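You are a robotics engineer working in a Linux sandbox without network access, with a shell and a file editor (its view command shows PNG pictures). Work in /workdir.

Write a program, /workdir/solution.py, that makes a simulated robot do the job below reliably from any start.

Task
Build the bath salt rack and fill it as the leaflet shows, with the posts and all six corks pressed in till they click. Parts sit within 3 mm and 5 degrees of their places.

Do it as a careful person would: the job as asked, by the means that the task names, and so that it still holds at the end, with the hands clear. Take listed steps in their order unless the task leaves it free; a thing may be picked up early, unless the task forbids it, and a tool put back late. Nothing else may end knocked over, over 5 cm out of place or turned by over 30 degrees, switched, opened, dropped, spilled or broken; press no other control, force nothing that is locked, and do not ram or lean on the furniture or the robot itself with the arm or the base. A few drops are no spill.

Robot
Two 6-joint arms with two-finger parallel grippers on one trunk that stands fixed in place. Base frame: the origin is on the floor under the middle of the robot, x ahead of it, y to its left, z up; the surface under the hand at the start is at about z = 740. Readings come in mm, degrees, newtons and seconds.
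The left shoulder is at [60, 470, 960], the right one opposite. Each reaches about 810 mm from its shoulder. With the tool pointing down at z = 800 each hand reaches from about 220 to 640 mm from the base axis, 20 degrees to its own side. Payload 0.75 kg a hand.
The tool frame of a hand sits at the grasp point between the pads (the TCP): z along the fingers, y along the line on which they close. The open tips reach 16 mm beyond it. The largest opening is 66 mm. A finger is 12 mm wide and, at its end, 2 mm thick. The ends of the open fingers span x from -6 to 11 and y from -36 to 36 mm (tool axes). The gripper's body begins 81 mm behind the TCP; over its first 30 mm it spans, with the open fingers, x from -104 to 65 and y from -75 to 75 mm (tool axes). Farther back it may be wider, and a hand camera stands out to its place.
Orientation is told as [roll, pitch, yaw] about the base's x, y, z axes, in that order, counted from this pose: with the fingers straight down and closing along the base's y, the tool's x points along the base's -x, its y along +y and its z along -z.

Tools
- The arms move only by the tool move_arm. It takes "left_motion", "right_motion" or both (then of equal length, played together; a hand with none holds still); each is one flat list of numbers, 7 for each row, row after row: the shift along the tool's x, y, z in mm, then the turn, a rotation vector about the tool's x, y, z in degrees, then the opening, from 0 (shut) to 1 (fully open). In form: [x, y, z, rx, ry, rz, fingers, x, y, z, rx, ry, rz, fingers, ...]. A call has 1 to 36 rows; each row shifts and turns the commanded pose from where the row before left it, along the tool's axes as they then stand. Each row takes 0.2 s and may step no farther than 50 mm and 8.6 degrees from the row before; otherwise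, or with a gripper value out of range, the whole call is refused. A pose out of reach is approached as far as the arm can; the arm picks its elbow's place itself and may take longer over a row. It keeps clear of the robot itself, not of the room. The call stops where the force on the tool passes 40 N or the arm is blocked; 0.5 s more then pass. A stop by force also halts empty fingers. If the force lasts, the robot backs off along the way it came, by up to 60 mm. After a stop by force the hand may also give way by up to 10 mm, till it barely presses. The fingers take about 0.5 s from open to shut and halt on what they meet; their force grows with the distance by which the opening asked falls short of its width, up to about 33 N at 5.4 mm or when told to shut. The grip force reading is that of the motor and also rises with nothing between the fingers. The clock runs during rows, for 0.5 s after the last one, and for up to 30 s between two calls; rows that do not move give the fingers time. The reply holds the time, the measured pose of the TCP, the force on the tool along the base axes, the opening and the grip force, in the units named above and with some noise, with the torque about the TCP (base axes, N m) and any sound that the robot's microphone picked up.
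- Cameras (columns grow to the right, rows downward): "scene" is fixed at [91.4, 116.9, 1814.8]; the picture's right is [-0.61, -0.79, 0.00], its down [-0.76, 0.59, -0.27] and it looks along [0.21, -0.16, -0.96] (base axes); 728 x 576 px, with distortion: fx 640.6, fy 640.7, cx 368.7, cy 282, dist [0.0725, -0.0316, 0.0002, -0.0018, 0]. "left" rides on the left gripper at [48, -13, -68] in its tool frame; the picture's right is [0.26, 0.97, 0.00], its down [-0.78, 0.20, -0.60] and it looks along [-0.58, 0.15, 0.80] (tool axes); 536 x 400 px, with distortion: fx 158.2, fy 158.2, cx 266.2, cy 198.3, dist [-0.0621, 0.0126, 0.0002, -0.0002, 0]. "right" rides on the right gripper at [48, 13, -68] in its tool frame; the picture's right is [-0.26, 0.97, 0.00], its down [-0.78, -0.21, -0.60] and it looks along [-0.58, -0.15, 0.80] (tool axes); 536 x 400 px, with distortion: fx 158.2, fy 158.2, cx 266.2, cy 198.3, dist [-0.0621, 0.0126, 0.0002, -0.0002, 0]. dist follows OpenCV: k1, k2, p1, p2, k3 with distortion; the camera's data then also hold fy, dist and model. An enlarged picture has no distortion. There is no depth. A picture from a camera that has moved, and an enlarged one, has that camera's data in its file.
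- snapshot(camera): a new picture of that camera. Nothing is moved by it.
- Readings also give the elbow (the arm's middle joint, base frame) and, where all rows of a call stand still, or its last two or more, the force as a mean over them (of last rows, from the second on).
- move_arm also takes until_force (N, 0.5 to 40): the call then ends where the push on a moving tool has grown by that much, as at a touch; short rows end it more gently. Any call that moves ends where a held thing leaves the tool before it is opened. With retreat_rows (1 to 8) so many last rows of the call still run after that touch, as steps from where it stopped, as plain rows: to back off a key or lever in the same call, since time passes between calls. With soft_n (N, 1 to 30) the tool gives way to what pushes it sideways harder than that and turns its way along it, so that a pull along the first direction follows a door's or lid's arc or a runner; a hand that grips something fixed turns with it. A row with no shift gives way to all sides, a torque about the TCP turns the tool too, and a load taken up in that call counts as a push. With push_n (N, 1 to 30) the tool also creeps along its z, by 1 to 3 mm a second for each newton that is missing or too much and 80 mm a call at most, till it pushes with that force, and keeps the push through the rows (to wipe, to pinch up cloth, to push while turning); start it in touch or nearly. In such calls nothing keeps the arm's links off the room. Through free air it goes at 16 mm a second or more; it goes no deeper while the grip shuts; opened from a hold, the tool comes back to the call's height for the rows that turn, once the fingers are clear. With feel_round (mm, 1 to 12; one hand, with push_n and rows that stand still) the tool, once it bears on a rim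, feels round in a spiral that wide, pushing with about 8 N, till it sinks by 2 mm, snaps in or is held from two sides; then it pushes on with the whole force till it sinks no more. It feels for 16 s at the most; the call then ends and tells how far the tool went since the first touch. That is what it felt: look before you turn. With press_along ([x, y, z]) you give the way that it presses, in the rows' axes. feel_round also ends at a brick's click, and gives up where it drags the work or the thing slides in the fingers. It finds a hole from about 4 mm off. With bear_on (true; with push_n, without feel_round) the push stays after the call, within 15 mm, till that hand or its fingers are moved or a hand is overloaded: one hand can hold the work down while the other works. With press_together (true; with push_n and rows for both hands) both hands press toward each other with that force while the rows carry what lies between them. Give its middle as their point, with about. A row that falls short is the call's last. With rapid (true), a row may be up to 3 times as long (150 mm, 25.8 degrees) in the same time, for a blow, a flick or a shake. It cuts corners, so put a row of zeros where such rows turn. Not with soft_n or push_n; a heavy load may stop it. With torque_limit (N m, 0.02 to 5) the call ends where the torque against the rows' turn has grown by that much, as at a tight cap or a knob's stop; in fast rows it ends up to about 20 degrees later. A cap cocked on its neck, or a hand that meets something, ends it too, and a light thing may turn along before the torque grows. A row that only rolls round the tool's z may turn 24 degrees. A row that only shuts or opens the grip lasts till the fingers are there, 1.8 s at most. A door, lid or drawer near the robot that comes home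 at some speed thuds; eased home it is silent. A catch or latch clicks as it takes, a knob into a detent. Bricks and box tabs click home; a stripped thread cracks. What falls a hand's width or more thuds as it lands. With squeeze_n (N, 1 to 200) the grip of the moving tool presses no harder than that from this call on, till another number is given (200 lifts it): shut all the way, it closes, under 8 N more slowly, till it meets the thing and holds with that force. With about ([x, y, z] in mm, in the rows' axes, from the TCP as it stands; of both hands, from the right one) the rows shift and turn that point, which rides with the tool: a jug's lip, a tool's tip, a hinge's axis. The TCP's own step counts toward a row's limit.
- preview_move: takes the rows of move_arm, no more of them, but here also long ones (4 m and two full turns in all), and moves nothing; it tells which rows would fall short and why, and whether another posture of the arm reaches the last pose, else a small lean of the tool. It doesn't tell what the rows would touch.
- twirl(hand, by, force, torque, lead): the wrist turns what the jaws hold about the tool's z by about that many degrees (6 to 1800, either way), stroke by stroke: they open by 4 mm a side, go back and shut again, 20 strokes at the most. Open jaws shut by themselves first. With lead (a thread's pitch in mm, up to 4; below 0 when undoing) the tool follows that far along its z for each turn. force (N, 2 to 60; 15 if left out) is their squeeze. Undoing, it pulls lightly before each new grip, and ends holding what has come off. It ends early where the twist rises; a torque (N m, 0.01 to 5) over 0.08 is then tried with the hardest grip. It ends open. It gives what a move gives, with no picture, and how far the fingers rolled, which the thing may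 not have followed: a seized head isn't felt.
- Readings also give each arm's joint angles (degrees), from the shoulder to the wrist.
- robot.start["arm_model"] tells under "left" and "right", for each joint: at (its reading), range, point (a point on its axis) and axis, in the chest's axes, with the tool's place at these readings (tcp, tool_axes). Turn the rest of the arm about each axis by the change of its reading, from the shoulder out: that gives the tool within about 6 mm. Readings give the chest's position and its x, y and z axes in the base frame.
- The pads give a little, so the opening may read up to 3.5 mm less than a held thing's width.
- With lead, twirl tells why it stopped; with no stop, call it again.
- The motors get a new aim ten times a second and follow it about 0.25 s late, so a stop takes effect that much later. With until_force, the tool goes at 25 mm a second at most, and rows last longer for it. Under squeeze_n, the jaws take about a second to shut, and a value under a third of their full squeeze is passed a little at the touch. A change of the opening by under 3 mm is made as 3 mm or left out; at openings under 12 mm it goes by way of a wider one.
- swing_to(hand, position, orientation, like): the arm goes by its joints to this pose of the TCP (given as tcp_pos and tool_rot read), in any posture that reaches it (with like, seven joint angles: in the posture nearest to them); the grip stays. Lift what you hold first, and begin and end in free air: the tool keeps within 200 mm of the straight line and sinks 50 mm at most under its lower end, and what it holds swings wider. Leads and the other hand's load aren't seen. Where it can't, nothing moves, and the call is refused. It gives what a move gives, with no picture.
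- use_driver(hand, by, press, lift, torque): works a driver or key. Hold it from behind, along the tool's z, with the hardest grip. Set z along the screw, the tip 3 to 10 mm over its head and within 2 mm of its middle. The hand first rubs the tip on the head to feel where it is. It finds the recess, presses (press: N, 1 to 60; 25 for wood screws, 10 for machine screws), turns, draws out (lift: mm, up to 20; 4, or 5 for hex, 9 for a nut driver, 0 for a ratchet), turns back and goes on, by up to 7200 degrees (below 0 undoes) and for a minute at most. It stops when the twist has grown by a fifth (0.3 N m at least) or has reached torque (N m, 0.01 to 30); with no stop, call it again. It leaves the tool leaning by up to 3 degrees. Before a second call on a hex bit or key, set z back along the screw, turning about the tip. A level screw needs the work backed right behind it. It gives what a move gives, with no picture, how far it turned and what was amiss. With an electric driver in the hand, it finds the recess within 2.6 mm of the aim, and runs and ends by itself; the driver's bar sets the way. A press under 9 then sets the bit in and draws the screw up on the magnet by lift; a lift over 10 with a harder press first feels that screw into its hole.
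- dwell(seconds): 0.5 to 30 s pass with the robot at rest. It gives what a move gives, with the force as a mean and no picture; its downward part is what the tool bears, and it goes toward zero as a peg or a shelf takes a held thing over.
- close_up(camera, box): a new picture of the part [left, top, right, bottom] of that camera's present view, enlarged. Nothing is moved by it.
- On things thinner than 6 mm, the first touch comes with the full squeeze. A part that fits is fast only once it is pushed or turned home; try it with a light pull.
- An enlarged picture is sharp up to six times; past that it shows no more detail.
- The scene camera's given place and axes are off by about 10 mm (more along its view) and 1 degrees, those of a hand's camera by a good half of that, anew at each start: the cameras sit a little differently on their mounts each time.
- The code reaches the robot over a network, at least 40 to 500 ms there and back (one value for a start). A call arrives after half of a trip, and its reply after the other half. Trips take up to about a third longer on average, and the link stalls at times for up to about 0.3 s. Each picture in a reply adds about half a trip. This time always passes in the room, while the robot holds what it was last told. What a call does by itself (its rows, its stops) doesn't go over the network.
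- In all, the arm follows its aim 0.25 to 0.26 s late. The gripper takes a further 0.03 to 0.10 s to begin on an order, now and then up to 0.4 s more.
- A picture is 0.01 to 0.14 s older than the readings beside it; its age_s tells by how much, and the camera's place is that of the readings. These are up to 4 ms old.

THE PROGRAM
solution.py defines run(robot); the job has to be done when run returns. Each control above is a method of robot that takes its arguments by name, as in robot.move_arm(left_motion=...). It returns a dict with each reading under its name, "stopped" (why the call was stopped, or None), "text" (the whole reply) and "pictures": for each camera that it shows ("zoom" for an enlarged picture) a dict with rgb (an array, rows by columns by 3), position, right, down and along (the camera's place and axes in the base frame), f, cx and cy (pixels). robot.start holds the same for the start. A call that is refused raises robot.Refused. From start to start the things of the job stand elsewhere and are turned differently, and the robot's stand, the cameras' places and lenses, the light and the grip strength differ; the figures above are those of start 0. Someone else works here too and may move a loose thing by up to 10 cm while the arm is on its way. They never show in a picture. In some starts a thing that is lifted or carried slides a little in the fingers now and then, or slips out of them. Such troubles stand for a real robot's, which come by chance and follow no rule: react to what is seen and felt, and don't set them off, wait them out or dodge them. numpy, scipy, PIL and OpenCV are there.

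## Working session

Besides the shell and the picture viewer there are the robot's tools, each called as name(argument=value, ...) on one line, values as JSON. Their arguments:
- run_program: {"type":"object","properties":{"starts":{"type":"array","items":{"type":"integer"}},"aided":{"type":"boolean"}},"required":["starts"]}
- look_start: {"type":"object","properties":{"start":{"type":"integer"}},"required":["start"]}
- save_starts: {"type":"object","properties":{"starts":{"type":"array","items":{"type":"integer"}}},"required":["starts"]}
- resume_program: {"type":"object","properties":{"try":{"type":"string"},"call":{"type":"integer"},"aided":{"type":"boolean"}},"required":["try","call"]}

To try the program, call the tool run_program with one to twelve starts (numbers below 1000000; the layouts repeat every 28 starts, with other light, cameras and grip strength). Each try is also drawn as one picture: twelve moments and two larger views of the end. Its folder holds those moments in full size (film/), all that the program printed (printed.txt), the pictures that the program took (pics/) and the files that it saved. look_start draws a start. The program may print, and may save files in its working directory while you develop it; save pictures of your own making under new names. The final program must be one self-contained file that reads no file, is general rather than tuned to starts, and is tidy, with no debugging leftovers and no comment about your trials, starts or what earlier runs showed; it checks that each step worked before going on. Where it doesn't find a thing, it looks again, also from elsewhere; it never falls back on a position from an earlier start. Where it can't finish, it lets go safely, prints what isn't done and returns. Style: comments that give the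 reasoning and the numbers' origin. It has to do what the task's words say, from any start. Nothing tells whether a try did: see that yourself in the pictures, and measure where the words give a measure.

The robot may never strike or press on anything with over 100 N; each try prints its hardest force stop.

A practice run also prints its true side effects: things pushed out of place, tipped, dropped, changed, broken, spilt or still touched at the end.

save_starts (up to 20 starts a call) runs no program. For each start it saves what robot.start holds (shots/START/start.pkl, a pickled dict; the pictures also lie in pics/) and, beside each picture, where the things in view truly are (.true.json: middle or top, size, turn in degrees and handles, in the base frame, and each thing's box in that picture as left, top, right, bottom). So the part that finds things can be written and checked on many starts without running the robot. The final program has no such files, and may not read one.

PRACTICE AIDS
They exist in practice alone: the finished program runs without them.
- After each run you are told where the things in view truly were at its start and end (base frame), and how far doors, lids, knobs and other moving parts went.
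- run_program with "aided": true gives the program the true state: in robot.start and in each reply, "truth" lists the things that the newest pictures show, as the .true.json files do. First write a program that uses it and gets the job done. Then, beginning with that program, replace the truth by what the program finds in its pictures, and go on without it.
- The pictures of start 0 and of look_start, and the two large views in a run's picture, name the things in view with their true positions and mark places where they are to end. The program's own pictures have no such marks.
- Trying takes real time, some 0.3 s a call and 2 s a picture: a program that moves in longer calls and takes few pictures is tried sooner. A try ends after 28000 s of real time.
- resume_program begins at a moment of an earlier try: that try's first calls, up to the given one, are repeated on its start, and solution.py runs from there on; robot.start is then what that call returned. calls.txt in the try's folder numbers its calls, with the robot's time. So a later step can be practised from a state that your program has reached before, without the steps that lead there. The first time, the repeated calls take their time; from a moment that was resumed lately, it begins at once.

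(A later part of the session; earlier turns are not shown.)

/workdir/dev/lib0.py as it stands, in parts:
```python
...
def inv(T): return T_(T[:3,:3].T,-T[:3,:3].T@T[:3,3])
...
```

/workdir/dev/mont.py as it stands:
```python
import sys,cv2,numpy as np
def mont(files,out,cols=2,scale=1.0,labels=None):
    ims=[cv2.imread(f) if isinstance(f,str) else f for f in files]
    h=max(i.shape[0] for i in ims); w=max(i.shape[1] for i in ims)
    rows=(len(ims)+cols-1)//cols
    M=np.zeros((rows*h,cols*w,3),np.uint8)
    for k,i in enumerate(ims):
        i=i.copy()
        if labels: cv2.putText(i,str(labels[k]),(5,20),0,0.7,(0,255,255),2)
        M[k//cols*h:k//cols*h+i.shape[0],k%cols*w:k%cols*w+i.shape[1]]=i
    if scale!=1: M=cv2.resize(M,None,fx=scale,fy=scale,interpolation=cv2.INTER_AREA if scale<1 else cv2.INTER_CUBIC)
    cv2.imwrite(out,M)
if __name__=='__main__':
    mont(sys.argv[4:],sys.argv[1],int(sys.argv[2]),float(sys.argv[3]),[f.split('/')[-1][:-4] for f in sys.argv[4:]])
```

View /workdir/dev/m0.png

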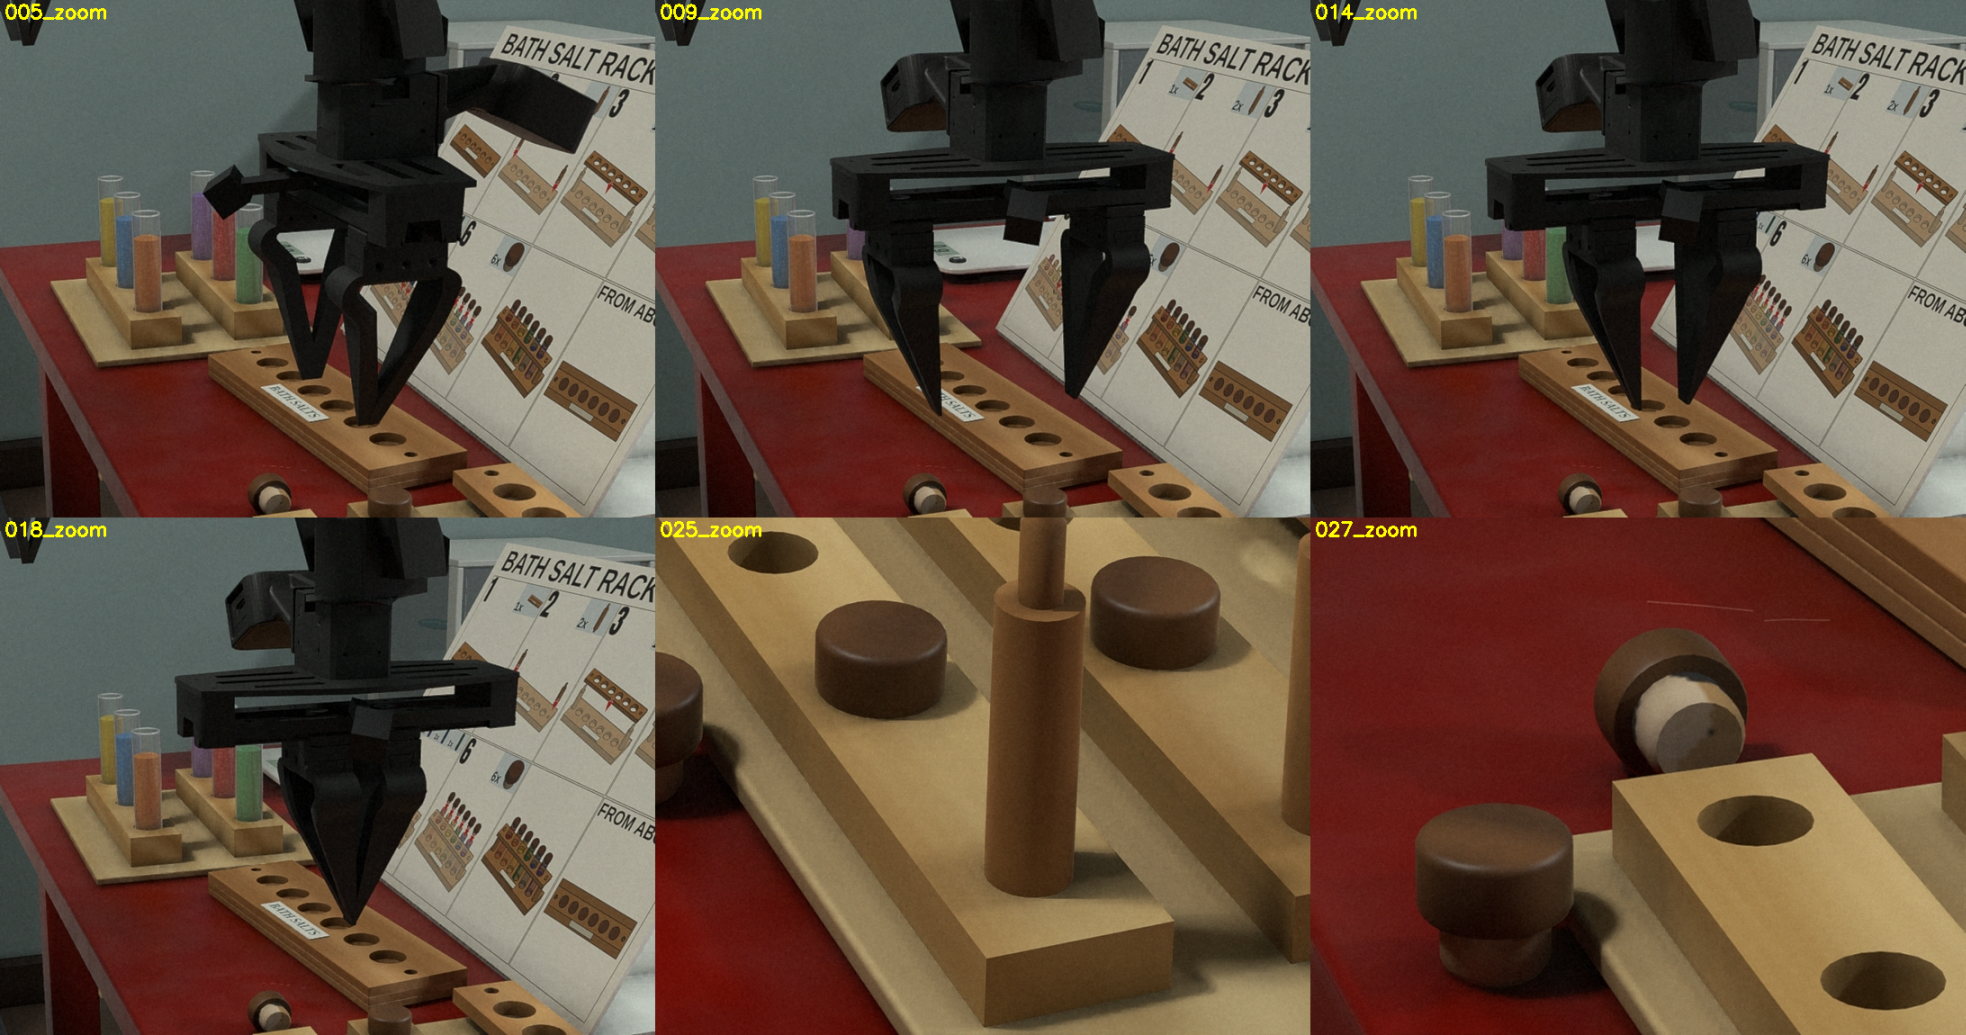

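```bash
cd /workdir; cat > dev/rect.py <<'E'
import json,cv2,numpy as np
def load(f):
    p=json.load(open(f[:-4]+'.json'));p={k:(np.array(v) if isinstance(v,list) else v) for k,v in p.items()};p['rgb']=cv2.imread(f)[...,::-1].copy();return p
def back(p,u,v,z):
    d=p['along']+p['right']*(u-p['cx'])/p['f']+p['down']*(v-p['cy'])/p['f']
    return p['position']+d*(z-p['position'][2])/d[2]
E
python3 - <<'E'
exec(open('dev/rect.py').read())
np.set_printoptions(precision=1,suppress=True)
D='runs/004_start23/pics/'
def B(f,ox,oy,pts):
    p=load(D+f)
    for n,u,v,z in pts: print(f[:3],n,back(p,(u-ox)/1.3,(v-oy)/1.3,z))
B('007_zoom.png',0,0,[('c1',51,282,759),('c2',858,246,759),('c3',874,460,759),('c4',48,499,759),('ph1',83,388,759),('ph2',832,353,759),('h1',177,383,759),('h6',739,357,759),('h1l',137,385,759),('ph1l',69,388,759),('l1',335,427,759),('l3',587,461,759)])
B('008_zoom.png',946,0,[('r1',1002,99,769),('r2',1801,60,769),('r3',1821,174,769),('r4',1009,214,769),('rh1',1040,155,769),('rh2',1777,118,769),('b1',986,100,746),('b3',1888,623,746),('b4',1042,669,746),
('s1',1047,332,760),('s4',1056,437,760),('s3',1794,398,760),('t1',1065,508,760),('t4',1076,615,760),('t3',1829,576,760),('h',1500,360,760),('hl',1469,362,760),('h',1143,558,760),('sup',1173,235,759),('sup',1206,233,759),('sup',1615,213,759),('sup',1647,211,759),('supb',1161,87,759),('post',1754,528,760)])
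B('009_zoom.png',0,747,[('b2',867,842,746),('b3',861,1373,746),('b4',76,1415,746),('s2',795,895,771),('s3',801,1015,771),('s4',143,1045,771),('t2',789,1135,771),('t3',798,1262,771),('t4',117,1296,771),('tube',141,874,857),('tube',645,848,857),('tube',113,1137,857),('tube',634,1107,857)])
E
```

```text
007 c1 [425.2  21.8 759. ]
007 c2 [ 423.6 -240.6  759. ]
007 c3 [ 348.  -239.8  759. ]
007 c4 [349.2  22.1 759. ]
007 ph1 [387.   11.3 759. ]
007 ph2 [ 385.9 -229.2  759. ]
007 h1 [387.1 -18.8 759. ]
007 h6 [ 386.2 -199.3  759. ]
007 h1l [387.1  -6.  759. ]
007 ph1l [387.2  15.7 759. ]
007 l1 [368.9 -69.1 759. ]
007 l3 [ 352.7 -148.7  759. ]
008 r1 [ 460.3 -272.9  769. ]
008 r2 [ 460.1 -535.2  769. ]
008 r3 [ 418.4 -534.4  769. ]
008 r4 [ 418.7 -271.4  769. ]
008 rh1 [ 439.2 -283.3  769. ]
008 rh2 [ 439.3 -523.7  769. ]
008 b1 [ 472.3 -270.4  746. ]
008 b3 [ 272.7 -536.7  746. ]
008 b4 [ 272.3 -270.6  746. ]
008 s1 [ 380.6 -281.   760. ]
008 s4 [ 344.3 -280.5  760. ]
008 s3 [ 344.6 -515.4  760. ]
008 t1 [ 320.2 -281.   760. ]
008 t4 [ 284.6 -281.1  760. ]
008 t3 [ 284.4 -515.8  760. ]
008 h [ 362.9 -424.2  760. ]
008 hl [ 362.7 -414.2  760. ]
008 h [ 302.2 -303.7  760. ]
008 sup [ 413. -325.  759.]
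008 sup [ 413.2 -335.8  759. ]
008 sup [ 412.9 -469.   759. ]
008 sup [ 413.1 -479.5  759. ]
008 supb [ 467.1 -326.8  759. ]
008 post [ 301.5 -495.3  760. ]
009 b2 [462.   43.7 746. ]
009 b3 [261.6  42.6 746. ]
009 b4 [261.5 305.5 746. ]
009 s2 [429.7  63.9 771. ]
009 s3 [383.7  60.7 771. ]
009 s4 [384.9 285.8 771. ]
009 t2 [339.3  63.7 771. ]
009 t3 [293.5  59.6 771. ]
009 t4 [294.1 285.3 771. ]
009 tube [406.1 255.2 857. ]
009 tube [406.4  94.4 857. ]
009 tube [315.4 254.8 857. ]
009 tube [316.5  94.1 857. ]
```

```bash
cd /workdir; cat > src/10_geom.py <<'E'
import numpy as np
import cv2
from scipy.optimize import least_squares

# ----------------------------------------------------------------------------------------------
# Geometry.  Poses are 4 x 4 matrices; lengths are in mm, angles in degrees unless said otherwise.
# ----------------------------------------------------------------------------------------------
X, Y, Z = np.eye(3)
FINGERS_DOWN = np.diag([-1.0, 1.0, -1.0])       # the tool's axes at roll = pitch = yaw = 0


def norm(v):
    return float(np.linalg.norm(v))


def unit(v):
    return np.asarray(v, float) / np.maximum(np.linalg.norm(v, axis=-1, keepdims=True), 1e-9)


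def wrap(angle, period=360.0):
    return (angle + period / 2) % period - period / 2


def turn(vector):
    """Rotation matrix of a rotation vector in degrees."""
    return cv2.Rodrigues(np.radians(np.asarray(vector, float)))[0]


def turn_of(R):
    """Rotation vector, in degrees, of a rotation matrix."""
    return np.degrees(cv2.Rodrigues(np.ascontiguousarray(R[:3, :3]))[0].ravel())


def turn_between(a, b):
    """The least rotation that takes direction a to direction b."""
    axis = np.cross(a, b)
    return turn(unit(axis) * np.degrees(np.arctan2(norm(axis), np.dot(a, b))))


def angle_between(a, b):
    return float(np.degrees(np.arctan2(norm(np.cross(a, b)), np.dot(a, b))))


def heading(v):
    return float(np.degrees(np.arctan2(v[1], v[0])))


def toward(azimuth):
    return np.array([np.cos(np.radians(azimuth)), np.sin(np.radians(azimuth)), 0.0])


def pose(p=(0, 0, 0), R=None):
    T = np.eye(4)
    T[:3, 3] = p
    if R is not None:
        T[:3, :3] = R
    return T


def inverse(T):
    return pose(-T[:3, :3].T @ T[:3, 3], T[:3, :3].T)


def apply(T, points):
    return np.asarray(points, float) @ T[:3, :3].T + T[:3, 3]


def shifted(T, by):
    return pose(by) @ T


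def turned_about(R, point):
    return pose(point - R @ point, R)


def nudged(T, step):
    """T shifted by step[:3] and turned about its own origin by step[3:], both in the outer frame."""
    return pose(T[:3, 3] + step[:3], turn(step[3:]) @ T[:3, :3])


def difference(A, B):
    """The step that nudges B onto A."""
    return np.r_[A[:3, 3] - B[:3, 3], turn_of(A[:3, :3] @ B[:3, :3].T)]


def tool_pose(p, azimuth, tilt):
    """The tool at p with its jaws level, its fingers leaning by tilt from straight down toward azimuth."""
    return pose(p, turn(azimuth * Z) @ turn(-tilt * Y) @ FINGERS_DOWN)


E
cat > dev/fit0.py <<'E'
exec(open('/workdir/src/10_geom.py').read())
import json,pickle
np.set_printoptions(suppress=True,linewidth=200,precision=2)
def load(f):
    p=json.load(open(f[:-4]+'.json'));p={k:(np.array(v) if isinstance(v,list) else v) for k,v in p.items()};p['rgb']=cv2.imread(f)[...,::-1].copy();return p
E
python3 - <<'E'
exec(open('/workdir/dev/fit0.py').read())
import sys; sys.path.insert(0,'dev')
from mont import mont
ims=[]
for i,side in [(1,'right'),(5,'right'),(13,'right'),(7,'left')]:
    p=pickle.load(open(f'shots/{i}/start.pkl','rb'))['pictures'][side]
    a=cv2.GaussianBlur(p['rgb'].astype(np.float32),(0,0),0.8)[:260]
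    L=np.log(a+12)
    g=lambda x,lo,hi:np.dstack([np.clip((x-lo)/(hi-lo)*255,0,255).astype(np.uint8)]*3)
    ims+=[p['rgb'][:260,:,::-1],g(L[...,1]-L[...,0],-1.3,0.1),g(L[...,1]-L[...,2],-.2,.6)]
mont(ims,'dev/m0.png',3,1.1)
E
```

```text
(no output)
```

View /workdir/dev/m0.png

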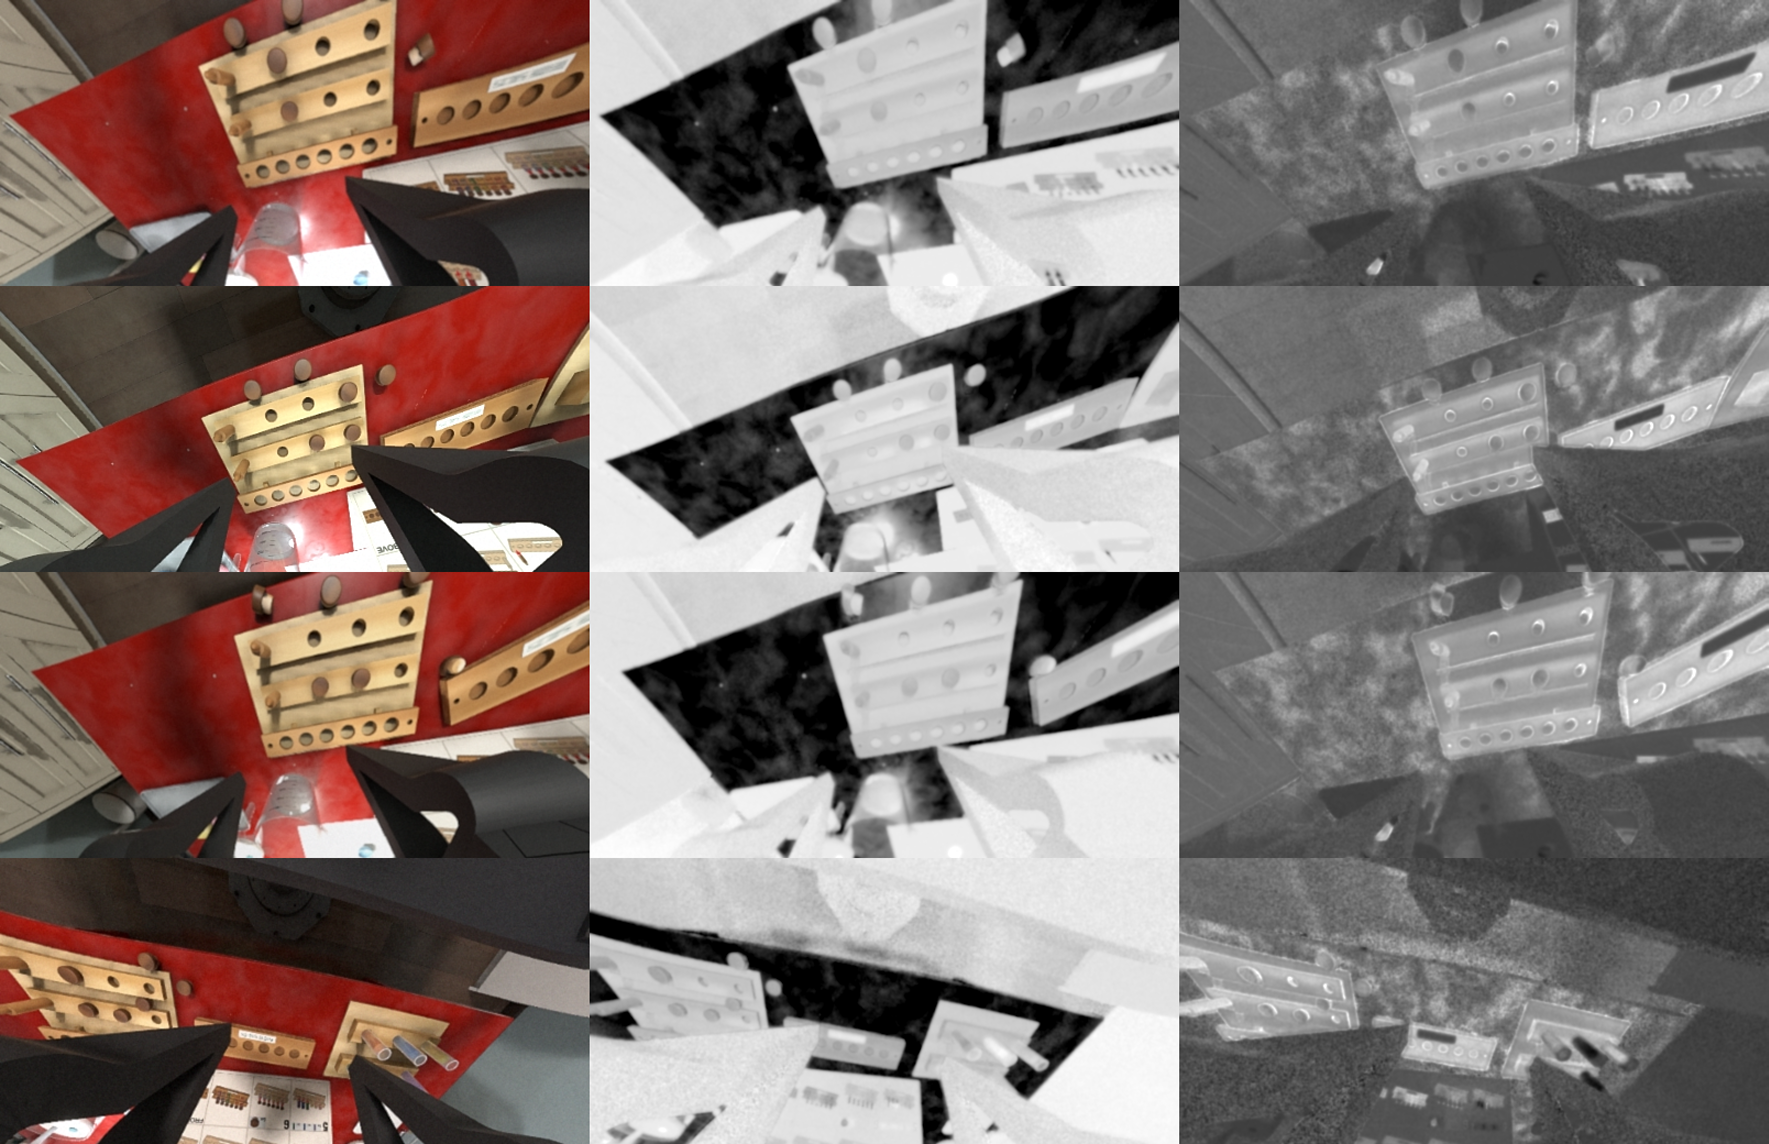

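```bash
cd /workdir; cat > src/20_shapes.py <<'E'
# ----------------------------------------------------------------------------------------------
# The things.  Sizes are those of the kit, measured in enlarged pictures.  Flat things have their
# origin under their middle and their y along their length; round ones have it at their lower end.
# ----------------------------------------------------------------------------------------------
TABLE_Z = 740.0
FOOT_SIZE = (76.0, 262.0, 19.0)
RAIL_SIZE = (42.0, 262.0, 10.0)
POST_Y = (120.0, -120.0)
TUBE_Y = (90.0, 54.0, 18.0, -18.0, -54.0, -90.0)     # left to right, seen from the label (at -x)
COLOURS = ('red', 'orange', 'yellow', 'green', 'blue', 'purple')    # the leaflet's order of them
TUBE_HOLE_R, PEG_HOLE_R, CORK_HOLE_R = 12.8, 4.5, 10.0
POST_R, PEG_R, POST_LOW, POST_HIGH, POST_LENGTH = 8.0, 4.0, 10.0, 68.0, 84.0
TUBE_R, TUBE_LENGTH = 12.0, 110.0
CORK_R, PLUG_R, PLUG_LENGTH, CORK_LENGTH = 13.0, 9.5, 10.0, 24.0
PLATE = 7.0                                     # thickness of both boards
CORK_STRIP_TOP, TUBE_STRIP_TOP, RAIL_REST = 20.0, 27.0, 19.0
CORK_HOLES = [(x, y) for x in (-70.0, -10.0) for y in (100.0, 40.0, -20.0)]
POST_HOLES = [(-70.0, -90.0), (-10.0, -90.0)]
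RAIL_ON_BOARD = (67.0, 0.0, RAIL_REST)
TUBE_HOLES = [(x, y) for x in (-45.0, 45.0) for y in (80.0, 0.0, -80.0)]
SPACING = 3.0                                   # between the points at which edges are looked for


class Shape:
    """A thing's solids (for hiding and collisions) and its edges (for finding it in pictures)."""

    def __init__(self):
        self.boxes, self.drums = [], []
        self.fixed = np.zeros((0, 4, 3))        # per edge point: place, tangent, both faces' normals
        self.cloud = np.zeros((0, 3))

    def _edge(self, points, tangents, first, second):
        rows = np.stack(np.broadcast_arrays(points, tangents, first, second), axis=1)
        self.fixed = np.concatenate([self.fixed, rows])

    def line(self, a, b, first, second):
        a, b = np.asarray(a, float), np.asarray(b, float)
        n = max(2, int(norm(b - a) / SPACING))
        self._edge(a + (np.arange(n)[:, None] + 0.5) / n * (b - a), unit(b - a), first, second)
        return self

    def circle(self, x, y, z, radius, cap, wall=1.0):
        """The edge between a face with normal cap * z and a wall that faces out (1) or in (-1)."""
        a = np.linspace(0, 2 * np.pi, int(max(16, 3 * radius)), endpoint=False)
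        out = np.c_[np.cos(a), np.sin(a), 0 * a]
        self._edge((x, y, z) + radius * out, np.cross(Z, out), cap * Z, wall * out)
        return self

    def box(self, x, y, z, size, edges=True):
        half = np.array(size) / 2
        middle = np.array([x, y, z + half[2]])
        self.boxes.append((middle, half))
        for i in range(3 * edges):
            along, a, b = np.roll(np.eye(3), -i, axis=0)
            for first in (a, -a):
                for second in (b, -b):
                    corner = middle + half * (first + second)
                    self.line(corner - half * along, corner + half * along, first, second)
        return self

    def drum(self, low, high, radius, low_radius=None, caps=(-1, 1)):
        low_radius = low_radius or radius
        self.drums.append((low, high, low_radius, radius))
        for cap in caps:
            self.circle(0, 0, high if cap > 0 else low, radius if cap > 0 else low_radius, cap)
        return self

    def edges(self, eye):
        """The edge points that face the eye: place, tangent, the way out, and whether an outline."""
        place, tangent, first, second = self.fixed.transpose(1, 0, 2)
        facing = [np.sum((eye - place) * n, axis=1) > 0 for n in (first, second)]
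        keep = facing[0] | facing[1]
        parts = [(place[keep], tangent[keep], (first + second)[keep], (facing[0] ^ facing[1])[keep])]
        away = norm(eye[:2])
        for low, high, low_radius, radius in self.drums:
            if away > 1.05 * max(radius, low_radius):
                n = max(4, int((high - low) / 2))
                s = (np.arange(n)[:, None] + 0.5) / n
                for side in (1, -1):
                    out = toward(heading(eye) + side * np.degrees(np.arccos(radius / away)))
                    a, b = low * Z + low_radius * out, high * Z + radius * out
                    parts.append((a + s * (b - a), 0 * s + unit(b - a), 0 * s + out, np.ones(n, bool)))
        return [np.concatenate(column) for column in zip(*parts)]

    def hit(self, eye, rays, grow=0.0):
        """For each ray eye + t * ray, the t at which it first meets a solid, or infinity."""
        first = np.full(len(rays), np.inf)
        rays = np.where(np.abs(rays) < 1e-9, 1e-9, rays)
        spans = []
        for middle, half in self.boxes:
            a, b = (middle - half - grow - eye) / rays, (middle + half + grow - eye) / rays
            spans.append((np.minimum(a, b).max(axis=1), np.maximum(a, b).min(axis=1)))
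        for low, high, low_radius, radius in self.drums:
            flat = np.sum(rays[:, :2] ** 2, axis=1)
            near = -(rays[:, :2] @ eye[:2]) / flat
            room = near ** 2 - (eye[:2] @ eye[:2] - ((radius + low_radius) / 2 + grow) ** 2) / flat
            half = np.where(room > 0, np.sqrt(np.abs(room)), -1.0)
            a, b = (low - grow - eye[2]) / rays[:, 2], (high + grow - eye[2]) / rays[:, 2]
            spans.append((np.maximum(near - half, np.minimum(a, b)), np.minimum(near + half, np.maximum(a, b))))
        for enter, leave in spans:
            first = np.where((enter < leave) & (enter > 0), np.minimum(first, enter), first)
        return first

    def distance(self, points):
        """How far each point lies outside the solids (negative inside)."""
        gaps = [np.abs(points - middle) - half for middle, half in self.boxes]
        for low, high, _, radius in self.drums:
            gaps.append(np.c_[np.hypot(points[:, 0], points[:, 1]) - radius,
                              np.abs(points[:, 2] - (low + high) / 2) - (high - low) / 2])
        return np.min([np.linalg.norm(np.maximum(g, 0), axis=1) + np.minimum(g.max(axis=1), 0)
                       for g in gaps], axis=0)


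def holed_bar(size):
    shape = Shape().box(0, 0, 0, size)
    for y in TUBE_Y + POST_Y:
        shape.circle(0, y, size[2], TUBE_HOLE_R if y in TUBE_Y else PEG_HOLE_R, 1, -1)
    return shape


def cork_board():
    shape = Shape().box(0, 0, 0, (200, 266, PLATE))
    for x, _ in POST_HOLES:
        shape.box(x, 5.5, PLATE, (36, 235, CORK_STRIP_TOP - PLATE))
    for x, y in CORK_HOLES:
        shape.circle(x, y, CORK_STRIP_TOP, CORK_HOLE_R, 1, -1)
    for y in (72, -72):
        shape.box(RAIL_ON_BOARD[0], y, PLATE, (54, 10, RAIL_REST - PLATE), edges=False)
    return shape


def tube_board():
    shape = Shape().box(0, 0, 0, (200, 262, PLATE))
    for x in (-45, 45):
        shape.box(x, 0, PLATE, (46, 224, TUBE_STRIP_TOP - PLATE))
    return shape


SHAPES = {
    'foot': holed_bar(FOOT_SIZE),
    'rail': holed_bar(RAIL_SIZE),
    'cork board': cork_board(),
    'tube board': tube_board(),
    'post': Shape().drum(0, POST_LOW, PEG_R, caps=(-1,)).drum(POST_LOW, POST_HIGH, POST_R)
                   .drum(POST_HIGH, POST_LENGTH, PEG_R, caps=()),
    'tube': Shape().drum(0, TUBE_LENGTH, TUBE_R),
    'cork': Shape().drum(0, PLUG_LENGTH, PLUG_R, 8.5, caps=(-1,)).drum(PLUG_LENGTH, CORK_LENGTH, CORK_R),
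}


class Thing:
    def __init__(self, kind, T, name=None):
        self.kind, self.name, self.T = kind, name or kind, T
        self.shape = SHAPES[kind]

    def at(self, x, y, z):
        return apply(self.T, (x, y, z))


E
cat > src/30_vision.py <<'E'
# ----------------------------------------------------------------------------------------------
# Seeing.  A thing is found by laying its edges on those of a picture.
# ----------------------------------------------------------------------------------------------
class Picture:
    def __init__(self, data):
        self.rgb = np.asarray(data['rgb'], np.float32)
        self.size = np.array(self.rgb.shape[1::-1])
        self.focal = np.array([data['f'], data.get('fy', data['f'])])
        self.centre = np.array([data['cx'], data['cy']])
        self.dist = np.asarray(data.get('dist', np.zeros(5)), float)
        axes = np.linalg.svd(np.c_[data['right'], data['down'], data['along']])
        self.T = pose(data['position'], axes[0] @ axes[2])      # corrected by whoever knows better
        self.blind = np.zeros(self.rgb.shape[:2], np.float32)   # 1 where the fingers are
        self.smooth = cv2.GaussianBlur(self.rgb, (0, 0), 0.9)
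        # Green over red tells the red table from all else, in light and in shadow alike.
        self.pale = np.log((self.smooth[..., 1] + 12) / (self.smooth[..., 0] + 12))
        layers = np.dstack([self.smooth, self.pale])
        self.slopes = [cv2.Sobel(layers, -1, dx, 1 - dx, ksize=3) / 8 for dx in (1, 0)]
        self.light = cv2.GaussianBlur(self.rgb.mean(axis=2), (0, 0), 3.0) + 25

    @property
    def eye(self):
        return self.T[:3, 3]

    def project(self, points):
        """Pixels of points; far outside the picture for those that lie behind or beside the lens."""
        p = (np.asarray(points, float) - self.eye) @ self.T[:3, :3]
        x, y = np.moveaxis(p[..., :2] / np.maximum(p[..., 2:], 1e-3), -1, 0)
        k1, k2, p1, p2, k3 = self.dist
        r2 = np.minimum(x * x + y * y, 1.5 * np.sum((self.size / 2 / self.focal) ** 2))
        radial = 1 + r2 * (k1 + r2 * (k2 + r2 * k3))
        bent = np.stack([x * radial + 2 * p1 * x * y + p2 * (r2 + 2 * x * x),
                         y * radial + 2 * p2 * x * y + p1 * (r2 + 2 * y * y)], axis=-1)
        return np.where(p[..., 2:] > 5, np.clip(bent * self.focal + self.centre, -9e3, 9e3), -9e3)

    def rays(self, pixels):
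        K = np.array([[self.focal[0], 0, self.centre[0]], [0, self.focal[1], self.centre[1]], [0, 0, 1]])
        flat = cv2.undistortPoints(np.asarray(pixels, float).reshape(-1, 1, 2), K, self.dist)[:, 0]
        return np.c_[flat, np.ones(len(flat))] @ self.T[:3, :3].T

    @staticmethod
    def sample(layer, pixels, outside=0.0):
        grid = np.asarray(pixels, np.float32)
        flat = grid if grid.ndim == 3 else grid.reshape(-1, 1, 2)
        out = cv2.remap(layer, flat, None, cv2.INTER_LINEAR, borderValue=(outside,) * 4)
        return out.reshape(grid.shape[:-1] + layer.shape[2:])

    def shows(self, pixels, margin=3):
        inside = np.all((pixels > margin) & (pixels < self.size - 1 - margin), axis=-1)
        return inside & (self.sample(self.blind, pixels) < 0.5)


def first_hit(things, eye, rays, grow=0.0):
    first = np.full(len(rays), np.inf)
    for thing in things:
        first = np.minimum(first, thing.shape.hit(apply(inverse(thing.T), eye), rays @ thing.T[:3, :3], grow))
    return first


class Edges:
    """The edge points of some things that a picture should show, and what it shows around them."""

    def __init__(self, picture, things, others):
        self.picture, parts, eye = picture, [], picture.eye
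        for thing in things:
            place, tangent, out, outline = thing.shape.edges(apply(inverse(thing.T), eye))
            R = thing.T[:3, :3].T
            parts.append((apply(thing.T, place), tangent @ R, out @ R, outline))
        place, tangent, out, outline = [np.concatenate(column) for column in zip(*parts)]
        pixels = picture.project(place)
        keep = picture.shows(pixels) if len(place) else np.zeros(0, bool)
        rays = place[keep] - eye
        keep[keep] = (first_hit(things, eye, rays, -0.3) > 0.995) & (first_hit(others, eye, rays, 0.5) > 0.98)
        self.place, self.pixels, self.count = place[keep], pixels[keep], int(keep.sum())
        along = picture.project(self.place + 0.1 * tangent[keep]) - self.pixels
        # Points that crowd together in the picture tell no more than one in every three pixels.
        self.weight = np.minimum(1, np.linalg.norm(along, axis=1) * 10 * SPACING / 3)
        self.normal = unit(along) @ np.array([[0.0, 1], [-1, 0]])
        outward = picture.project(self.place + 0.1 * out[keep]) - self.pixels
        self.normal *= np.where(np.sum(outward * self.normal, axis=1) < 0, -1, 1)[:, None]
        beyond = self.place + 1.5 * unit(out[keep]) - eye
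        self.on_table = outline[keep] & np.isinf(first_hit(list(things) + list(others), eye, beyond))

    def jacobian(self, pivot):
        """Pixels across each edge per mm of shift and per degree of turn about the pivot."""
        shift = np.stack([np.sum((self.picture.project(self.place + 0.1 * axis) - self.pixels) * self.normal, axis=1)
                          for axis in np.eye(3)], axis=1) * 10
        return np.c_[shift, np.radians(np.cross(self.place - pivot, shift))]

    def profiles(self, offsets):
        """At these offsets across each edge: the slope along it, and how much of an edge it is (0..1)."""
        picture = self.picture
        grid = self.pixels[:, None] + offsets[None, :, None] * self.normal[:, None]
        gx, gy = [picture.sample(layer, grid) for layer in picture.slopes]
        nx, ny = self.normal[:, 0, None, None], self.normal[:, 1, None, None]
        across, along = gx * nx + gy * ny, gy * nx - gx * ny
        slope = np.linalg.norm(across[..., :3], axis=-1)
        clean = np.maximum(slope - 1.5 * np.linalg.norm(along[..., :3], axis=-1), 0)
        contrast = clean / picture.sample(picture.light, grid, 255.0)
        reddening = np.maximum(-across[..., 3] - 1.5 * np.abs(along[..., 3]), 0)
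        # Half marks go to a slope of 4 % of the brightness a pixel, about four times the grain.
        strength = contrast ** 2 / (contrast ** 2 + 0.04 ** 2)
        to_red = reddening ** 2 / (reddening ** 2 + 0.06 ** 2)
        strength = np.where(self.on_table[:, None], 0.5 * strength + 0.5 * to_red, strength)
        seen = picture.shows(grid, 1)
        return slope * seen, strength * seen

    def nearest(self, reach):
        """Offset and strength of the best edge within reach of each point."""
        offsets = np.arange(-reach - 0.5, reach + 0.6, 0.5)
        slope, strength = self.profiles(offsets)
        before, here, after = slope[:, :-2], slope[:, 1:-1], slope[:, 2:]
        strength = np.where((here > before) & (here >= after), strength[:, 1:-1], 0)
        best = np.argmax(strength * np.exp(-(offsets[1:-1] / reach) ** 2), axis=1)
        a, b, c, strength = [v[np.arange(self.count), best] for v in (before, here, after, strength)]
        return offsets[best + 1] + 0.25 * np.clip((c - a) / np.maximum(2 * b - a - c, 1e-6), -1, 1), strength


class Fit:
    """Moves things as one rigid body until their edges lie on those of the pictures.

    spread: the doubt about their pose, as a 6 x 6 matrix whose columns are one-sigma steps about the pivot.
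    The things get their new poses; move is the rigid motion that they made, match the share of
    their edges that was found, and doubt what is left of the spread, as a covariance.
    """
    random = np.random.default_rng(0)

    def __init__(self, pictures, things, others, pivot, spread, search=True):
        self.pictures, self.things, self.others = pictures, things, others
        self.pivot, self.spread = np.asarray(pivot, float), spread
        self.began = [thing.T for thing in things]
        self.state = np.zeros(spread.shape[1])
        self.move, self.match, self.count = np.eye(4), 0.0, 0
        self.doubt = spread @ spread.T
        scatter = np.eye(len(self.state))
        for _ in range(4 * search):
            scatter = self._search(scatter)
            if scatter is None:
                break
        for reach in (3.0, 2.5, 2.0, 1.5, 1.5):
            self._polish(reach)

    def _set(self, state):
        self.state = state
        self.move = nudged(pose(self.pivot), self.spread @ state) @ pose(-self.pivot)
        for thing, T in zip(self.things, self.began):
            thing.T = self.move @ T

    def _edges(self):
        views = [e for e in (Edges(p, self.things, self.others) for p in self.pictures) if e.count]
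        if sum(e.count for e in views) < 10:
            return [], None, None
        pivot = apply(self.move, self.pivot)
        return (views, np.concatenate([e.jacobian(pivot) for e in views]) @ self.spread,
                np.concatenate([e.weight for e in views]))

    def _search(self, scatter):
        """Tries many poses at once on the edge profiles and narrows down round the best of them."""
        views, J, weight = self._edges()
        if not views:
            return None
        sway = np.sqrt(np.mean(np.sum((J @ scatter) ** 2, axis=1)))
        if sway < 1.0:
            return None
        reach = int(min(80, 3 * sway + 4))
        profile = np.concatenate([e.profiles(np.arange(-reach, reach + 1.0))[1] for e in views])
        some = self.random.choice(len(J), min(len(J), 300), replace=False, p=weight / weight.sum())
        J, profile, mean = J[some], profile[some].astype(np.float32), np.zeros(len(self.state))
        for _ in range(2):
            # The profiles are widened to the gaps between the trials, so that none falls through.
            width = max(1.0, 0.25 * np.sqrt(np.mean(np.sum((J @ scatter) ** 2, axis=1))))
            wide = cv2.dilate(profile, np.ones((1, 2 * int(width / 2) + 1), np.uint8))
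            wide = np.pad(cv2.GaussianBlur(wide, (2 * int(2 * width) + 1, 1), 0.7 * width), ((0, 0), (1, 1)))
            trials = mean + self.random.standard_normal((3000, len(mean))) @ scatter.T
            column = np.clip(np.rint(trials @ J.T).astype(int) + reach + 1, 0, 2 * reach + 2)
            score = wide[np.arange(len(J)), column].mean(axis=1)
            score -= 0.004 * np.sum((self.state + trials) ** 2, axis=1)
            best = trials[np.argsort(-score)[:30]]
            mean = best[:6].mean(axis=0)
            scatter = np.linalg.cholesky((best - mean).T @ (best - mean) / len(best) + 0.03 * scatter @ scatter.T)
        self._set(self.state + mean)
        return scatter

    def _polish(self, reach):
        views, J, weight = self._edges()
        if not views:
            self.match = self.count = 0
            return
        offset, strength = [np.concatenate(v) for v in zip(*[e.nearest(reach) for e in views])]
        step = np.zeros(len(self.state))
        for _ in range(4):
            miss = offset - J @ step
            # Neighbours share their errors, so each point counts as if it were off by a whole pixel.
            w = weight * strength / (1 + (miss / (0.4 * reach)) ** 2) ** 2
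            H = J.T @ (J * w[:, None]) + np.eye(len(step))
            step = np.linalg.solve(H, J.T @ (w * offset) - self.state)
        self._set(self.state + step)
        self.count = float(weight.sum())
        self.match = float(np.sum(weight * (strength > 0.25) * (np.abs(miss) < 1.0)) / self.count)
        self.doubt = self.spread @ np.linalg.inv(H) @ self.spread.T


E
cat > dev/fit0.py <<'E'
import glob
for f in ['10_geom','20_shapes','30_vision']: exec(open(f'/workdir/src/{f}.py').read())
import json,pickle,sys,time
sys.path.insert(0,'/workdir/dev')
from mont import mont
np.set_printoptions(suppress=True,linewidth=200,precision=2)
def load(f):
    p=json.load(open(f[:-4]+'.json'));p={k:(np.array(v) if isinstance(v,list) else v) for k,v in p.items()};p['rgb']=cv2.imread(f)[...,::-1].copy();return p
def draw(pic,things,others=(),s=2):
    im=cv2.resize(pic.rgb[...,::-1].astype(np.uint8),None,fx=s,fy=s,interpolation=cv2.INTER_CUBIC)
    e=Edges(pic,things,others)
    if e.count:
        o,st=e.nearest(1.5)
        for p,a,b in zip(e.pixels,o,st):
            cv2.circle(im,tuple(int(v) for v in ((p+.5)*s-.5)*4),4,(0,255,0) if b>.25 and abs(a)<1 else (255,80,0),-1,cv2.LINE_AA,2)
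    return im
def true_things(tr):
    W=[]
    for t in tr:
        c=np.array(t['centre'],float);R=turn((t['yaw']+90)*Z)
        k={'salt rack foot':'foot','rack rail':'rail','salt tube':'tube','rack post':'post','tube cork':'cork'}.get(t['name'])
        if k and not t['tilt']: W.append(Thing(k,pose([c[0],c[1],t['foot_top_z'][0]],R)))
    r=[w for w in W if w.kind=='rail'];u=[w for w in W if w.kind=='tube']
    if r: W.append(Thing('cork board',r[0].T@pose(-np.array(RAIL_ON_BOARD))))
    if len(u)==6: W.append(Thing('tube board',pose(np.r_[np.mean([w.T[:2,3] for w in u],0),740],u[0].T[:3,:3])))
    return W
E
cat > dev/t2.py <<'E'
exec(open('/workdir/dev/fit0.py').read())
ims=[]
for st in (0,4):
  log=pickle.load(open(f'runs/005_start{st}/log.pkl','rb'))
  W0=json.load(open(f'shots/{st}/pics/000_scene.true.json'))['things']
  for k,l in enumerate(log):
    W=true_things(W0);pic=Picture(l['pic'])
    pic.blind[175:]=1
    A=[w for w in W if w.kind in('foot','rail','cork board','tube board')];O=[w for w in W if w not in A]
    t=time.time()
    f=Fit([pic],A,[],l['T'][:3,3],np.diag([6,6,6,2.5,2.5,2.5]))
    Tt=inverse(f.move)@l['T']
    d=difference(Tt,l['T']);R=l['T'][:3,:3]
    print(st,k,l['side'][0],l['q'][[0,1,3,4,5,6]].round(),'m%.2f n%d'%(f.match,f.count),'base',d.round(1),'tool',(R.T@d[:3]).round(1),(R.T@d[3:]).round(1),'%.2fs'%(time.time()-t))
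    if st==0 and k in(0,3,5,10,12,18): ims.append(draw(pic,A)[:400])
mont(ims,'dev/m0.png',2,0.9)
E
python3 dev/t2.py
```

```text
0 0 r [44. 39. 62. -1. 79. 44.] m0.66 n1392 base [ 0.7  1.1  4.9 -2.3 -1.   2.4] tool [-0.8  1.  -4.9] [ 2.3 -1.  -2.4] 0.21s
0 1 r [44. 34. 74. -0. 64. -1.] m0.80 n739 base [-0.4  0.5  4.8 -2.7 -0.9  2.8] tool [-0.7  0.6 -4.7] [ 2.1  1.3 -3.1] 0.12s
0 2 r [ 42.  34.  72.   6.  67. -40.] m0.84 n416 base [-0.6  0.3  3.6 -3.2 -1.2  2.6] tool [-0.8  0.7 -3.5] [ 1.3  2.9 -2.9] 0.06s
0 3 r [45. 36. 79. -0. 39. -0.] m0.61 n646 base [-3.9  0.6  3.1 -2.6 -1.3  3.1] tool [ 0.7  3.2 -3.8] [ 1.1  0.9 -4. ] 0.12s
0 4 r [50. 41. 76. -6. 30.  9.] m0.68 n705 base [-4.6  1.3  2.3 -2.8 -1.5  2.8] tool [ 0.7  4.1 -3.3] [ 1.   0.8 -4. ] 0.12s
0 5 r [ 50.  44.  75.  10.  18. -13.] m0.65 n665 base [-6.9  1.5  0.2 -2.6 -1.6  3.1] tool [ 1.9  6.5 -2.1] [-0.1  1.2 -4.3] 0.12s
0 6 r [49. 43. 75. -6. 29.  8.] m0.68 n644 base [-4.9  1.6  2.4 -2.8 -1.5  2.9] tool [ 0.6  4.6 -3.4] [ 0.9  0.9 -4.1] 0.11s
0 7 r [45. 39. 79. -1. 39.  0.] m0.66 n551 base [-3.4  0.7  2.9 -2.5 -1.3  3.1] tool [ 0.6  2.9 -3.5] [ 1.2  0.8 -4. ] 0.10s
0 8 r [ 54.  37.  82. -24.  46.  58.] m0.76 n1065 base [-1.4  3.5  6.6 -2.5 -0.8  2.8] tool [-2.1  3.6 -6.4] [ 1.3 -0.4 -3.7] 0.12s
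0 9 r [44. 33. 75. -1. 63. -1.] m0.82 n736 base [ 0.4  0.5  4.7 -2.8 -0.6  2.7] tool [-1.4  0.  -4.6] [ 2.   1.6 -3.1] 0.11s
0 10 r [23. 20. 96.  0. 65. 23.] m0.74 n1219 base [-0.4  0.4  5.9 -2.4 -0.4  3.2] tool [ 0.4  0.4 -5.9] [ 2.5 -0.5 -3.2] 0.14s
0 11 r [ 23.  23.  99.  -0.  58. -37.] m0.64 n917 base [-0.7  0.1  5.6 -2.7 -0.5  3.7] tool [ 0.3  0.6 -5.6] [ 1.8  2.  -3.7] 0.12s
0 12 r [ 14.   9. 111.   0.  60.  44.] m0.80 n898 base [-0.4  1.2  6.7 -2.6 -0.2  3.6] tool [ 0.9  0.8 -6.7] [ 2.2 -1.5 -3.6] 0.11s
0 13 r [23. 19. 96.  0. 65. 24.] m0.73 n1241 base [-0.2  0.3  5.7 -2.4 -0.4  3.2] tool [ 0.2  0.4 -5.7] [ 2.4 -0.4 -3.2] 0.14s
0 14 l [44. 40. 60.  0. 80. 44.] m0.70 n1108 base [-5.7 -5.7  7.  -2.6  1.5  0.8] tool [ 5.7 -5.7 -7. ] [ 2.6  1.5 -0.8] 0.16s
0 15 l [44. 34. 74.  0. 64. -1.] m0.64 n663 base [-7.3  0.1  5.9 -2.2  0.5  1.1] tool [ 4.3 -5.1 -6.7] [ 1.7 -1.3 -1.4] 0.11s
0 16 l [ 42.  34.  72.   7.  67. -40.] m0.67 n364 base [-3.3  3.2  6.  -2.2  0.5  1.2] tool [ 2.7 -2.7 -6.5] [ 0.6 -2.1 -1.4] 0.06s
0 17 l [45. 37. 79.  1. 40. -1.] m0.74 n973 base [-7.3  1.5  6.1 -2.   0.4  1.4] tool [ 3.1 -4.2 -8.1] [ 0.9 -1.1 -2. ] 0.15s
0 18 l [50. 41. 76. -5. 30.  9.] m0.75 n1064 base [-7.9  2.1  5.3 -2.   0.5  1.3] tool [ 2.8 -4.1 -8.4] [ 0.8 -1.1 -2.1] 0.17s
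0 19 l [ 50.  44.  74.  11.  18. -14.] m0.71 n965 base [-5.3  5.2  5.8 -1.7  0.2  1.9] tool [ 1.2 -1.4 -9.3] [-0.5 -1.3 -2.1] 0.16s
0 20 l [50. 43. 74. -6. 29.  9.] m0.75 n987 base [-7.8  2.1  5.5 -2.   0.4  1.3] tool [ 2.7 -4.  -8.5] [ 0.7 -1.1 -2. ] 0.15s
0 21 l [45. 38. 79.  0. 39. -0.] m0.75 n864 base [-7.6  1.5  6.2 -1.9  0.4  1.4] tool [ 3.3 -4.3 -8.3] [ 0.9 -1.1 -2. ] 0.14s
0 22 l [ 54.  37.  81. -23.  47.  57.] m0.77 n888 base [-11.8  -4.3   4.   -2.3   1.1   1.1] tool [ 8.3 -6.2 -8.1] [ 1.8  0.7 -2. ] 0.13s
0 23 l [44. 34. 74.  0. 64. -0.] m0.63 n661 base [-7.3  0.1  5.8 -2.2  0.4  1.2] tool [ 4.3 -5.  -6.5] [ 1.7 -1.3 -1.4] 0.14s
4 0 r [46. 35. 69. -0. 76. 46.] m0.72 n1275 base [ 3.3 -2.4  1.9 -0.7  0.3  1.3] tool [-3.2 -2.4 -1.8] [ 0.7  0.3 -1.3] 0.16s
4 1 r [46. 30. 80. -0. 61.  2.] m0.75 n801 base [ 0.2 -0.9  0.6 -1.4 -0.1  1.7] tool [ 0.3 -0.8 -0.6] [ 0.8  0.9 -1.8] 0.11s
4 2 r [ 44.  30.  79.   6.  64. -38.] m0.79 n482 base [ 0.4  1.5  0.5 -2.2  0.5  1.6] tool [-1.6 -0.1 -0.2] [-0.3  2.3 -1.5] 0.06s
4 3 r [47. 33. 85. -1. 37.  2.] m0.66 n787 base [ 0.2 -1.4  0.5 -1.2  0.1  1.4] tool [ 0.6 -1.1 -0.8] [ 0.1  1.  -1.6] 0.13s
4 4 r [52. 38. 81. -9. 27. 13.] m0.72 n743 base [ 1.3 -1.   0.2 -1.6  0.2  1.2] tool [-0.3 -1.6 -0.1] [ 0.2  1.3 -1.6] 0.12s
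4 5 r [52. 41. 80.  7. 15. -9.] m0.66 n660 base [-0.4 -0.9 -1.3 -1.3 -0.4  1.8] tool [ 1.6 -0.2  0.2] [-0.5  0.8 -2. ] 0.11s
4 6 r [52. 40. 81. -9. 26. 14.] m0.72 n698 base [ 1.1 -1.1  0.4 -1.6  0.1  1.3] tool [-0.2 -1.6 -0.3] [ 0.1  1.2 -1.7] 0.11s
4 7 r [47. 35. 85. -2. 36.  3.] m0.64 n743 base [ 0.4 -1.1  0.6 -1.2  0.2  1.4] tool [ 0.2 -1.1 -0.7] [ 0.1  1.  -1.5] 0.12s
4 8 r [ 56.  34.  87. -25.  46.  61.] m0.68 n1025 base [ 2.4 -1.9  1.1 -1.1 -0.7  1.5] tool [-2.3 -2.3 -0.1] [ 0.5 -0.5 -1.8] 0.12s
4 9 r [46. 30. 81. -0. 61.  1.] m0.75 n793 base [ 0.1 -0.3  0.6 -1.4 -0.1  1.7] tool [ 0.  -0.3 -0.6] [ 0.8  0.9 -1.8] 0.11s
4 10 r [ 25.  16. 101.   0.  63.  24.] m0.74 n1223 base [ 2.4  0.2  2.3 -0.8  0.9  1.7] tool [-2.4  0.2 -2.4] [ 0.9  0.9 -1.7] 0.14s
4 11 r [ 25.  20. 105.   0.  55. -35.] m0.70 n766 base [ 1.5  0.4  1.9 -1.2  1.4  1.7] tool [-1.1 -1.1 -1.8] [-0.6  1.7 -1.7] 0.07s
4 12 r [ 16.   5. 117.   0.  58.  45.] m0.75 n890 base [ 0.8 -0.7  2.8 -0.7  0.3  1.7] tool [-1.1 -0.2 -2.8] [ 0.7 -0.1 -1.7] 0.08s
4 13 r [ 24.  14. 102.   0.  63.  25.] m0.75 n1235 base [ 2.4 -0.4  2.6 -0.8  0.9  1.7] tool [-2.4 -0.4 -2.6] [ 0.8  0.9 -1.7] 0.10s
4 14 l [46. 35. 68. -0. 76. 46.] m0.66 n1088 base [ 5.6 -5.7  1.7 -2.2 -0.5  0.7] tool [-5.6 -5.7 -1.7] [ 2.2 -0.5 -0.7] 0.13s
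4 15 l [46. 30. 80. -0. 62.  2.] m0.47 n703 base [-1.5 -9.4  2.3 -2.5 -2.3  0.7] tool [-5.8 -7.7 -1.5] [ 0.  -3.4 -0.7] 0.10s
4 16 l [ 44.  30.  79.   6.  64. -38.] m0.74 n355 base [  0.6 -12.1   4.5  -1.4  -0.2   0.9] tool [-12.5  -1.5  -2.4] [-0.1 -1.4 -0.8] 0.08s
4 17 l [47. 33. 85. -1. 36.  3.] m0.54 n909 base [  1.7 -10.1   8.   -1.6  -0.2   0.5] tool [-10.9  -6.   -3.6] [ 0.6 -1.3 -0.9] 0.15s
4 18 l [52. 38. 81. -9. 27. 14.] m0.59 n1043 base [-1.6 -9.5  9.1 -1.9 -0.4  0.2] tool [-9.8 -7.9 -4.2] [ 0.7 -1.6 -0.8] 0.17s
4 19 l [52. 41. 80.  7. 15. -8.] m0.60 n932 base [-2.6 -7.5 11.1 -1.8 -0.7  0.6] tool [-11.1  -6.4  -4.7] [-0.1 -1.9 -0.7] 0.15s
4 20 l [52. 40. 80. -9. 26. 14.] m0.59 n970 base [ -1.  -10.    9.1  -1.9  -0.3   0.2] tool [-10.4  -7.7  -3.9] [ 0.8 -1.6 -0.8] 0.14s
4 21 l [47. 35. 84. -2. 36.  3.] m0.53 n862 base [  2.  -10.3   7.9  -1.6  -0.3   0.5] tool [-11.2  -5.9  -3.6] [ 0.6 -1.3 -0.8] 0.14s
4 22 l [ 56.  34.  86. -25.  46.  62.] m0.60 n1095 base [ 0.7 -8.1  5.8 -2.5  0.  -0.2] tool [-4.2 -7.8 -4.5] [ 2.3 -0.4 -0.8] 0.12s
4 23 l [46. 30. 81. -0. 61.  2.] m0.47 n698 base [-1.6 -9.7  2.3 -2.3 -2.5  0.9] tool [-6.  -8.  -1.4] [-0.2 -3.4 -0.9] 0.10s
```

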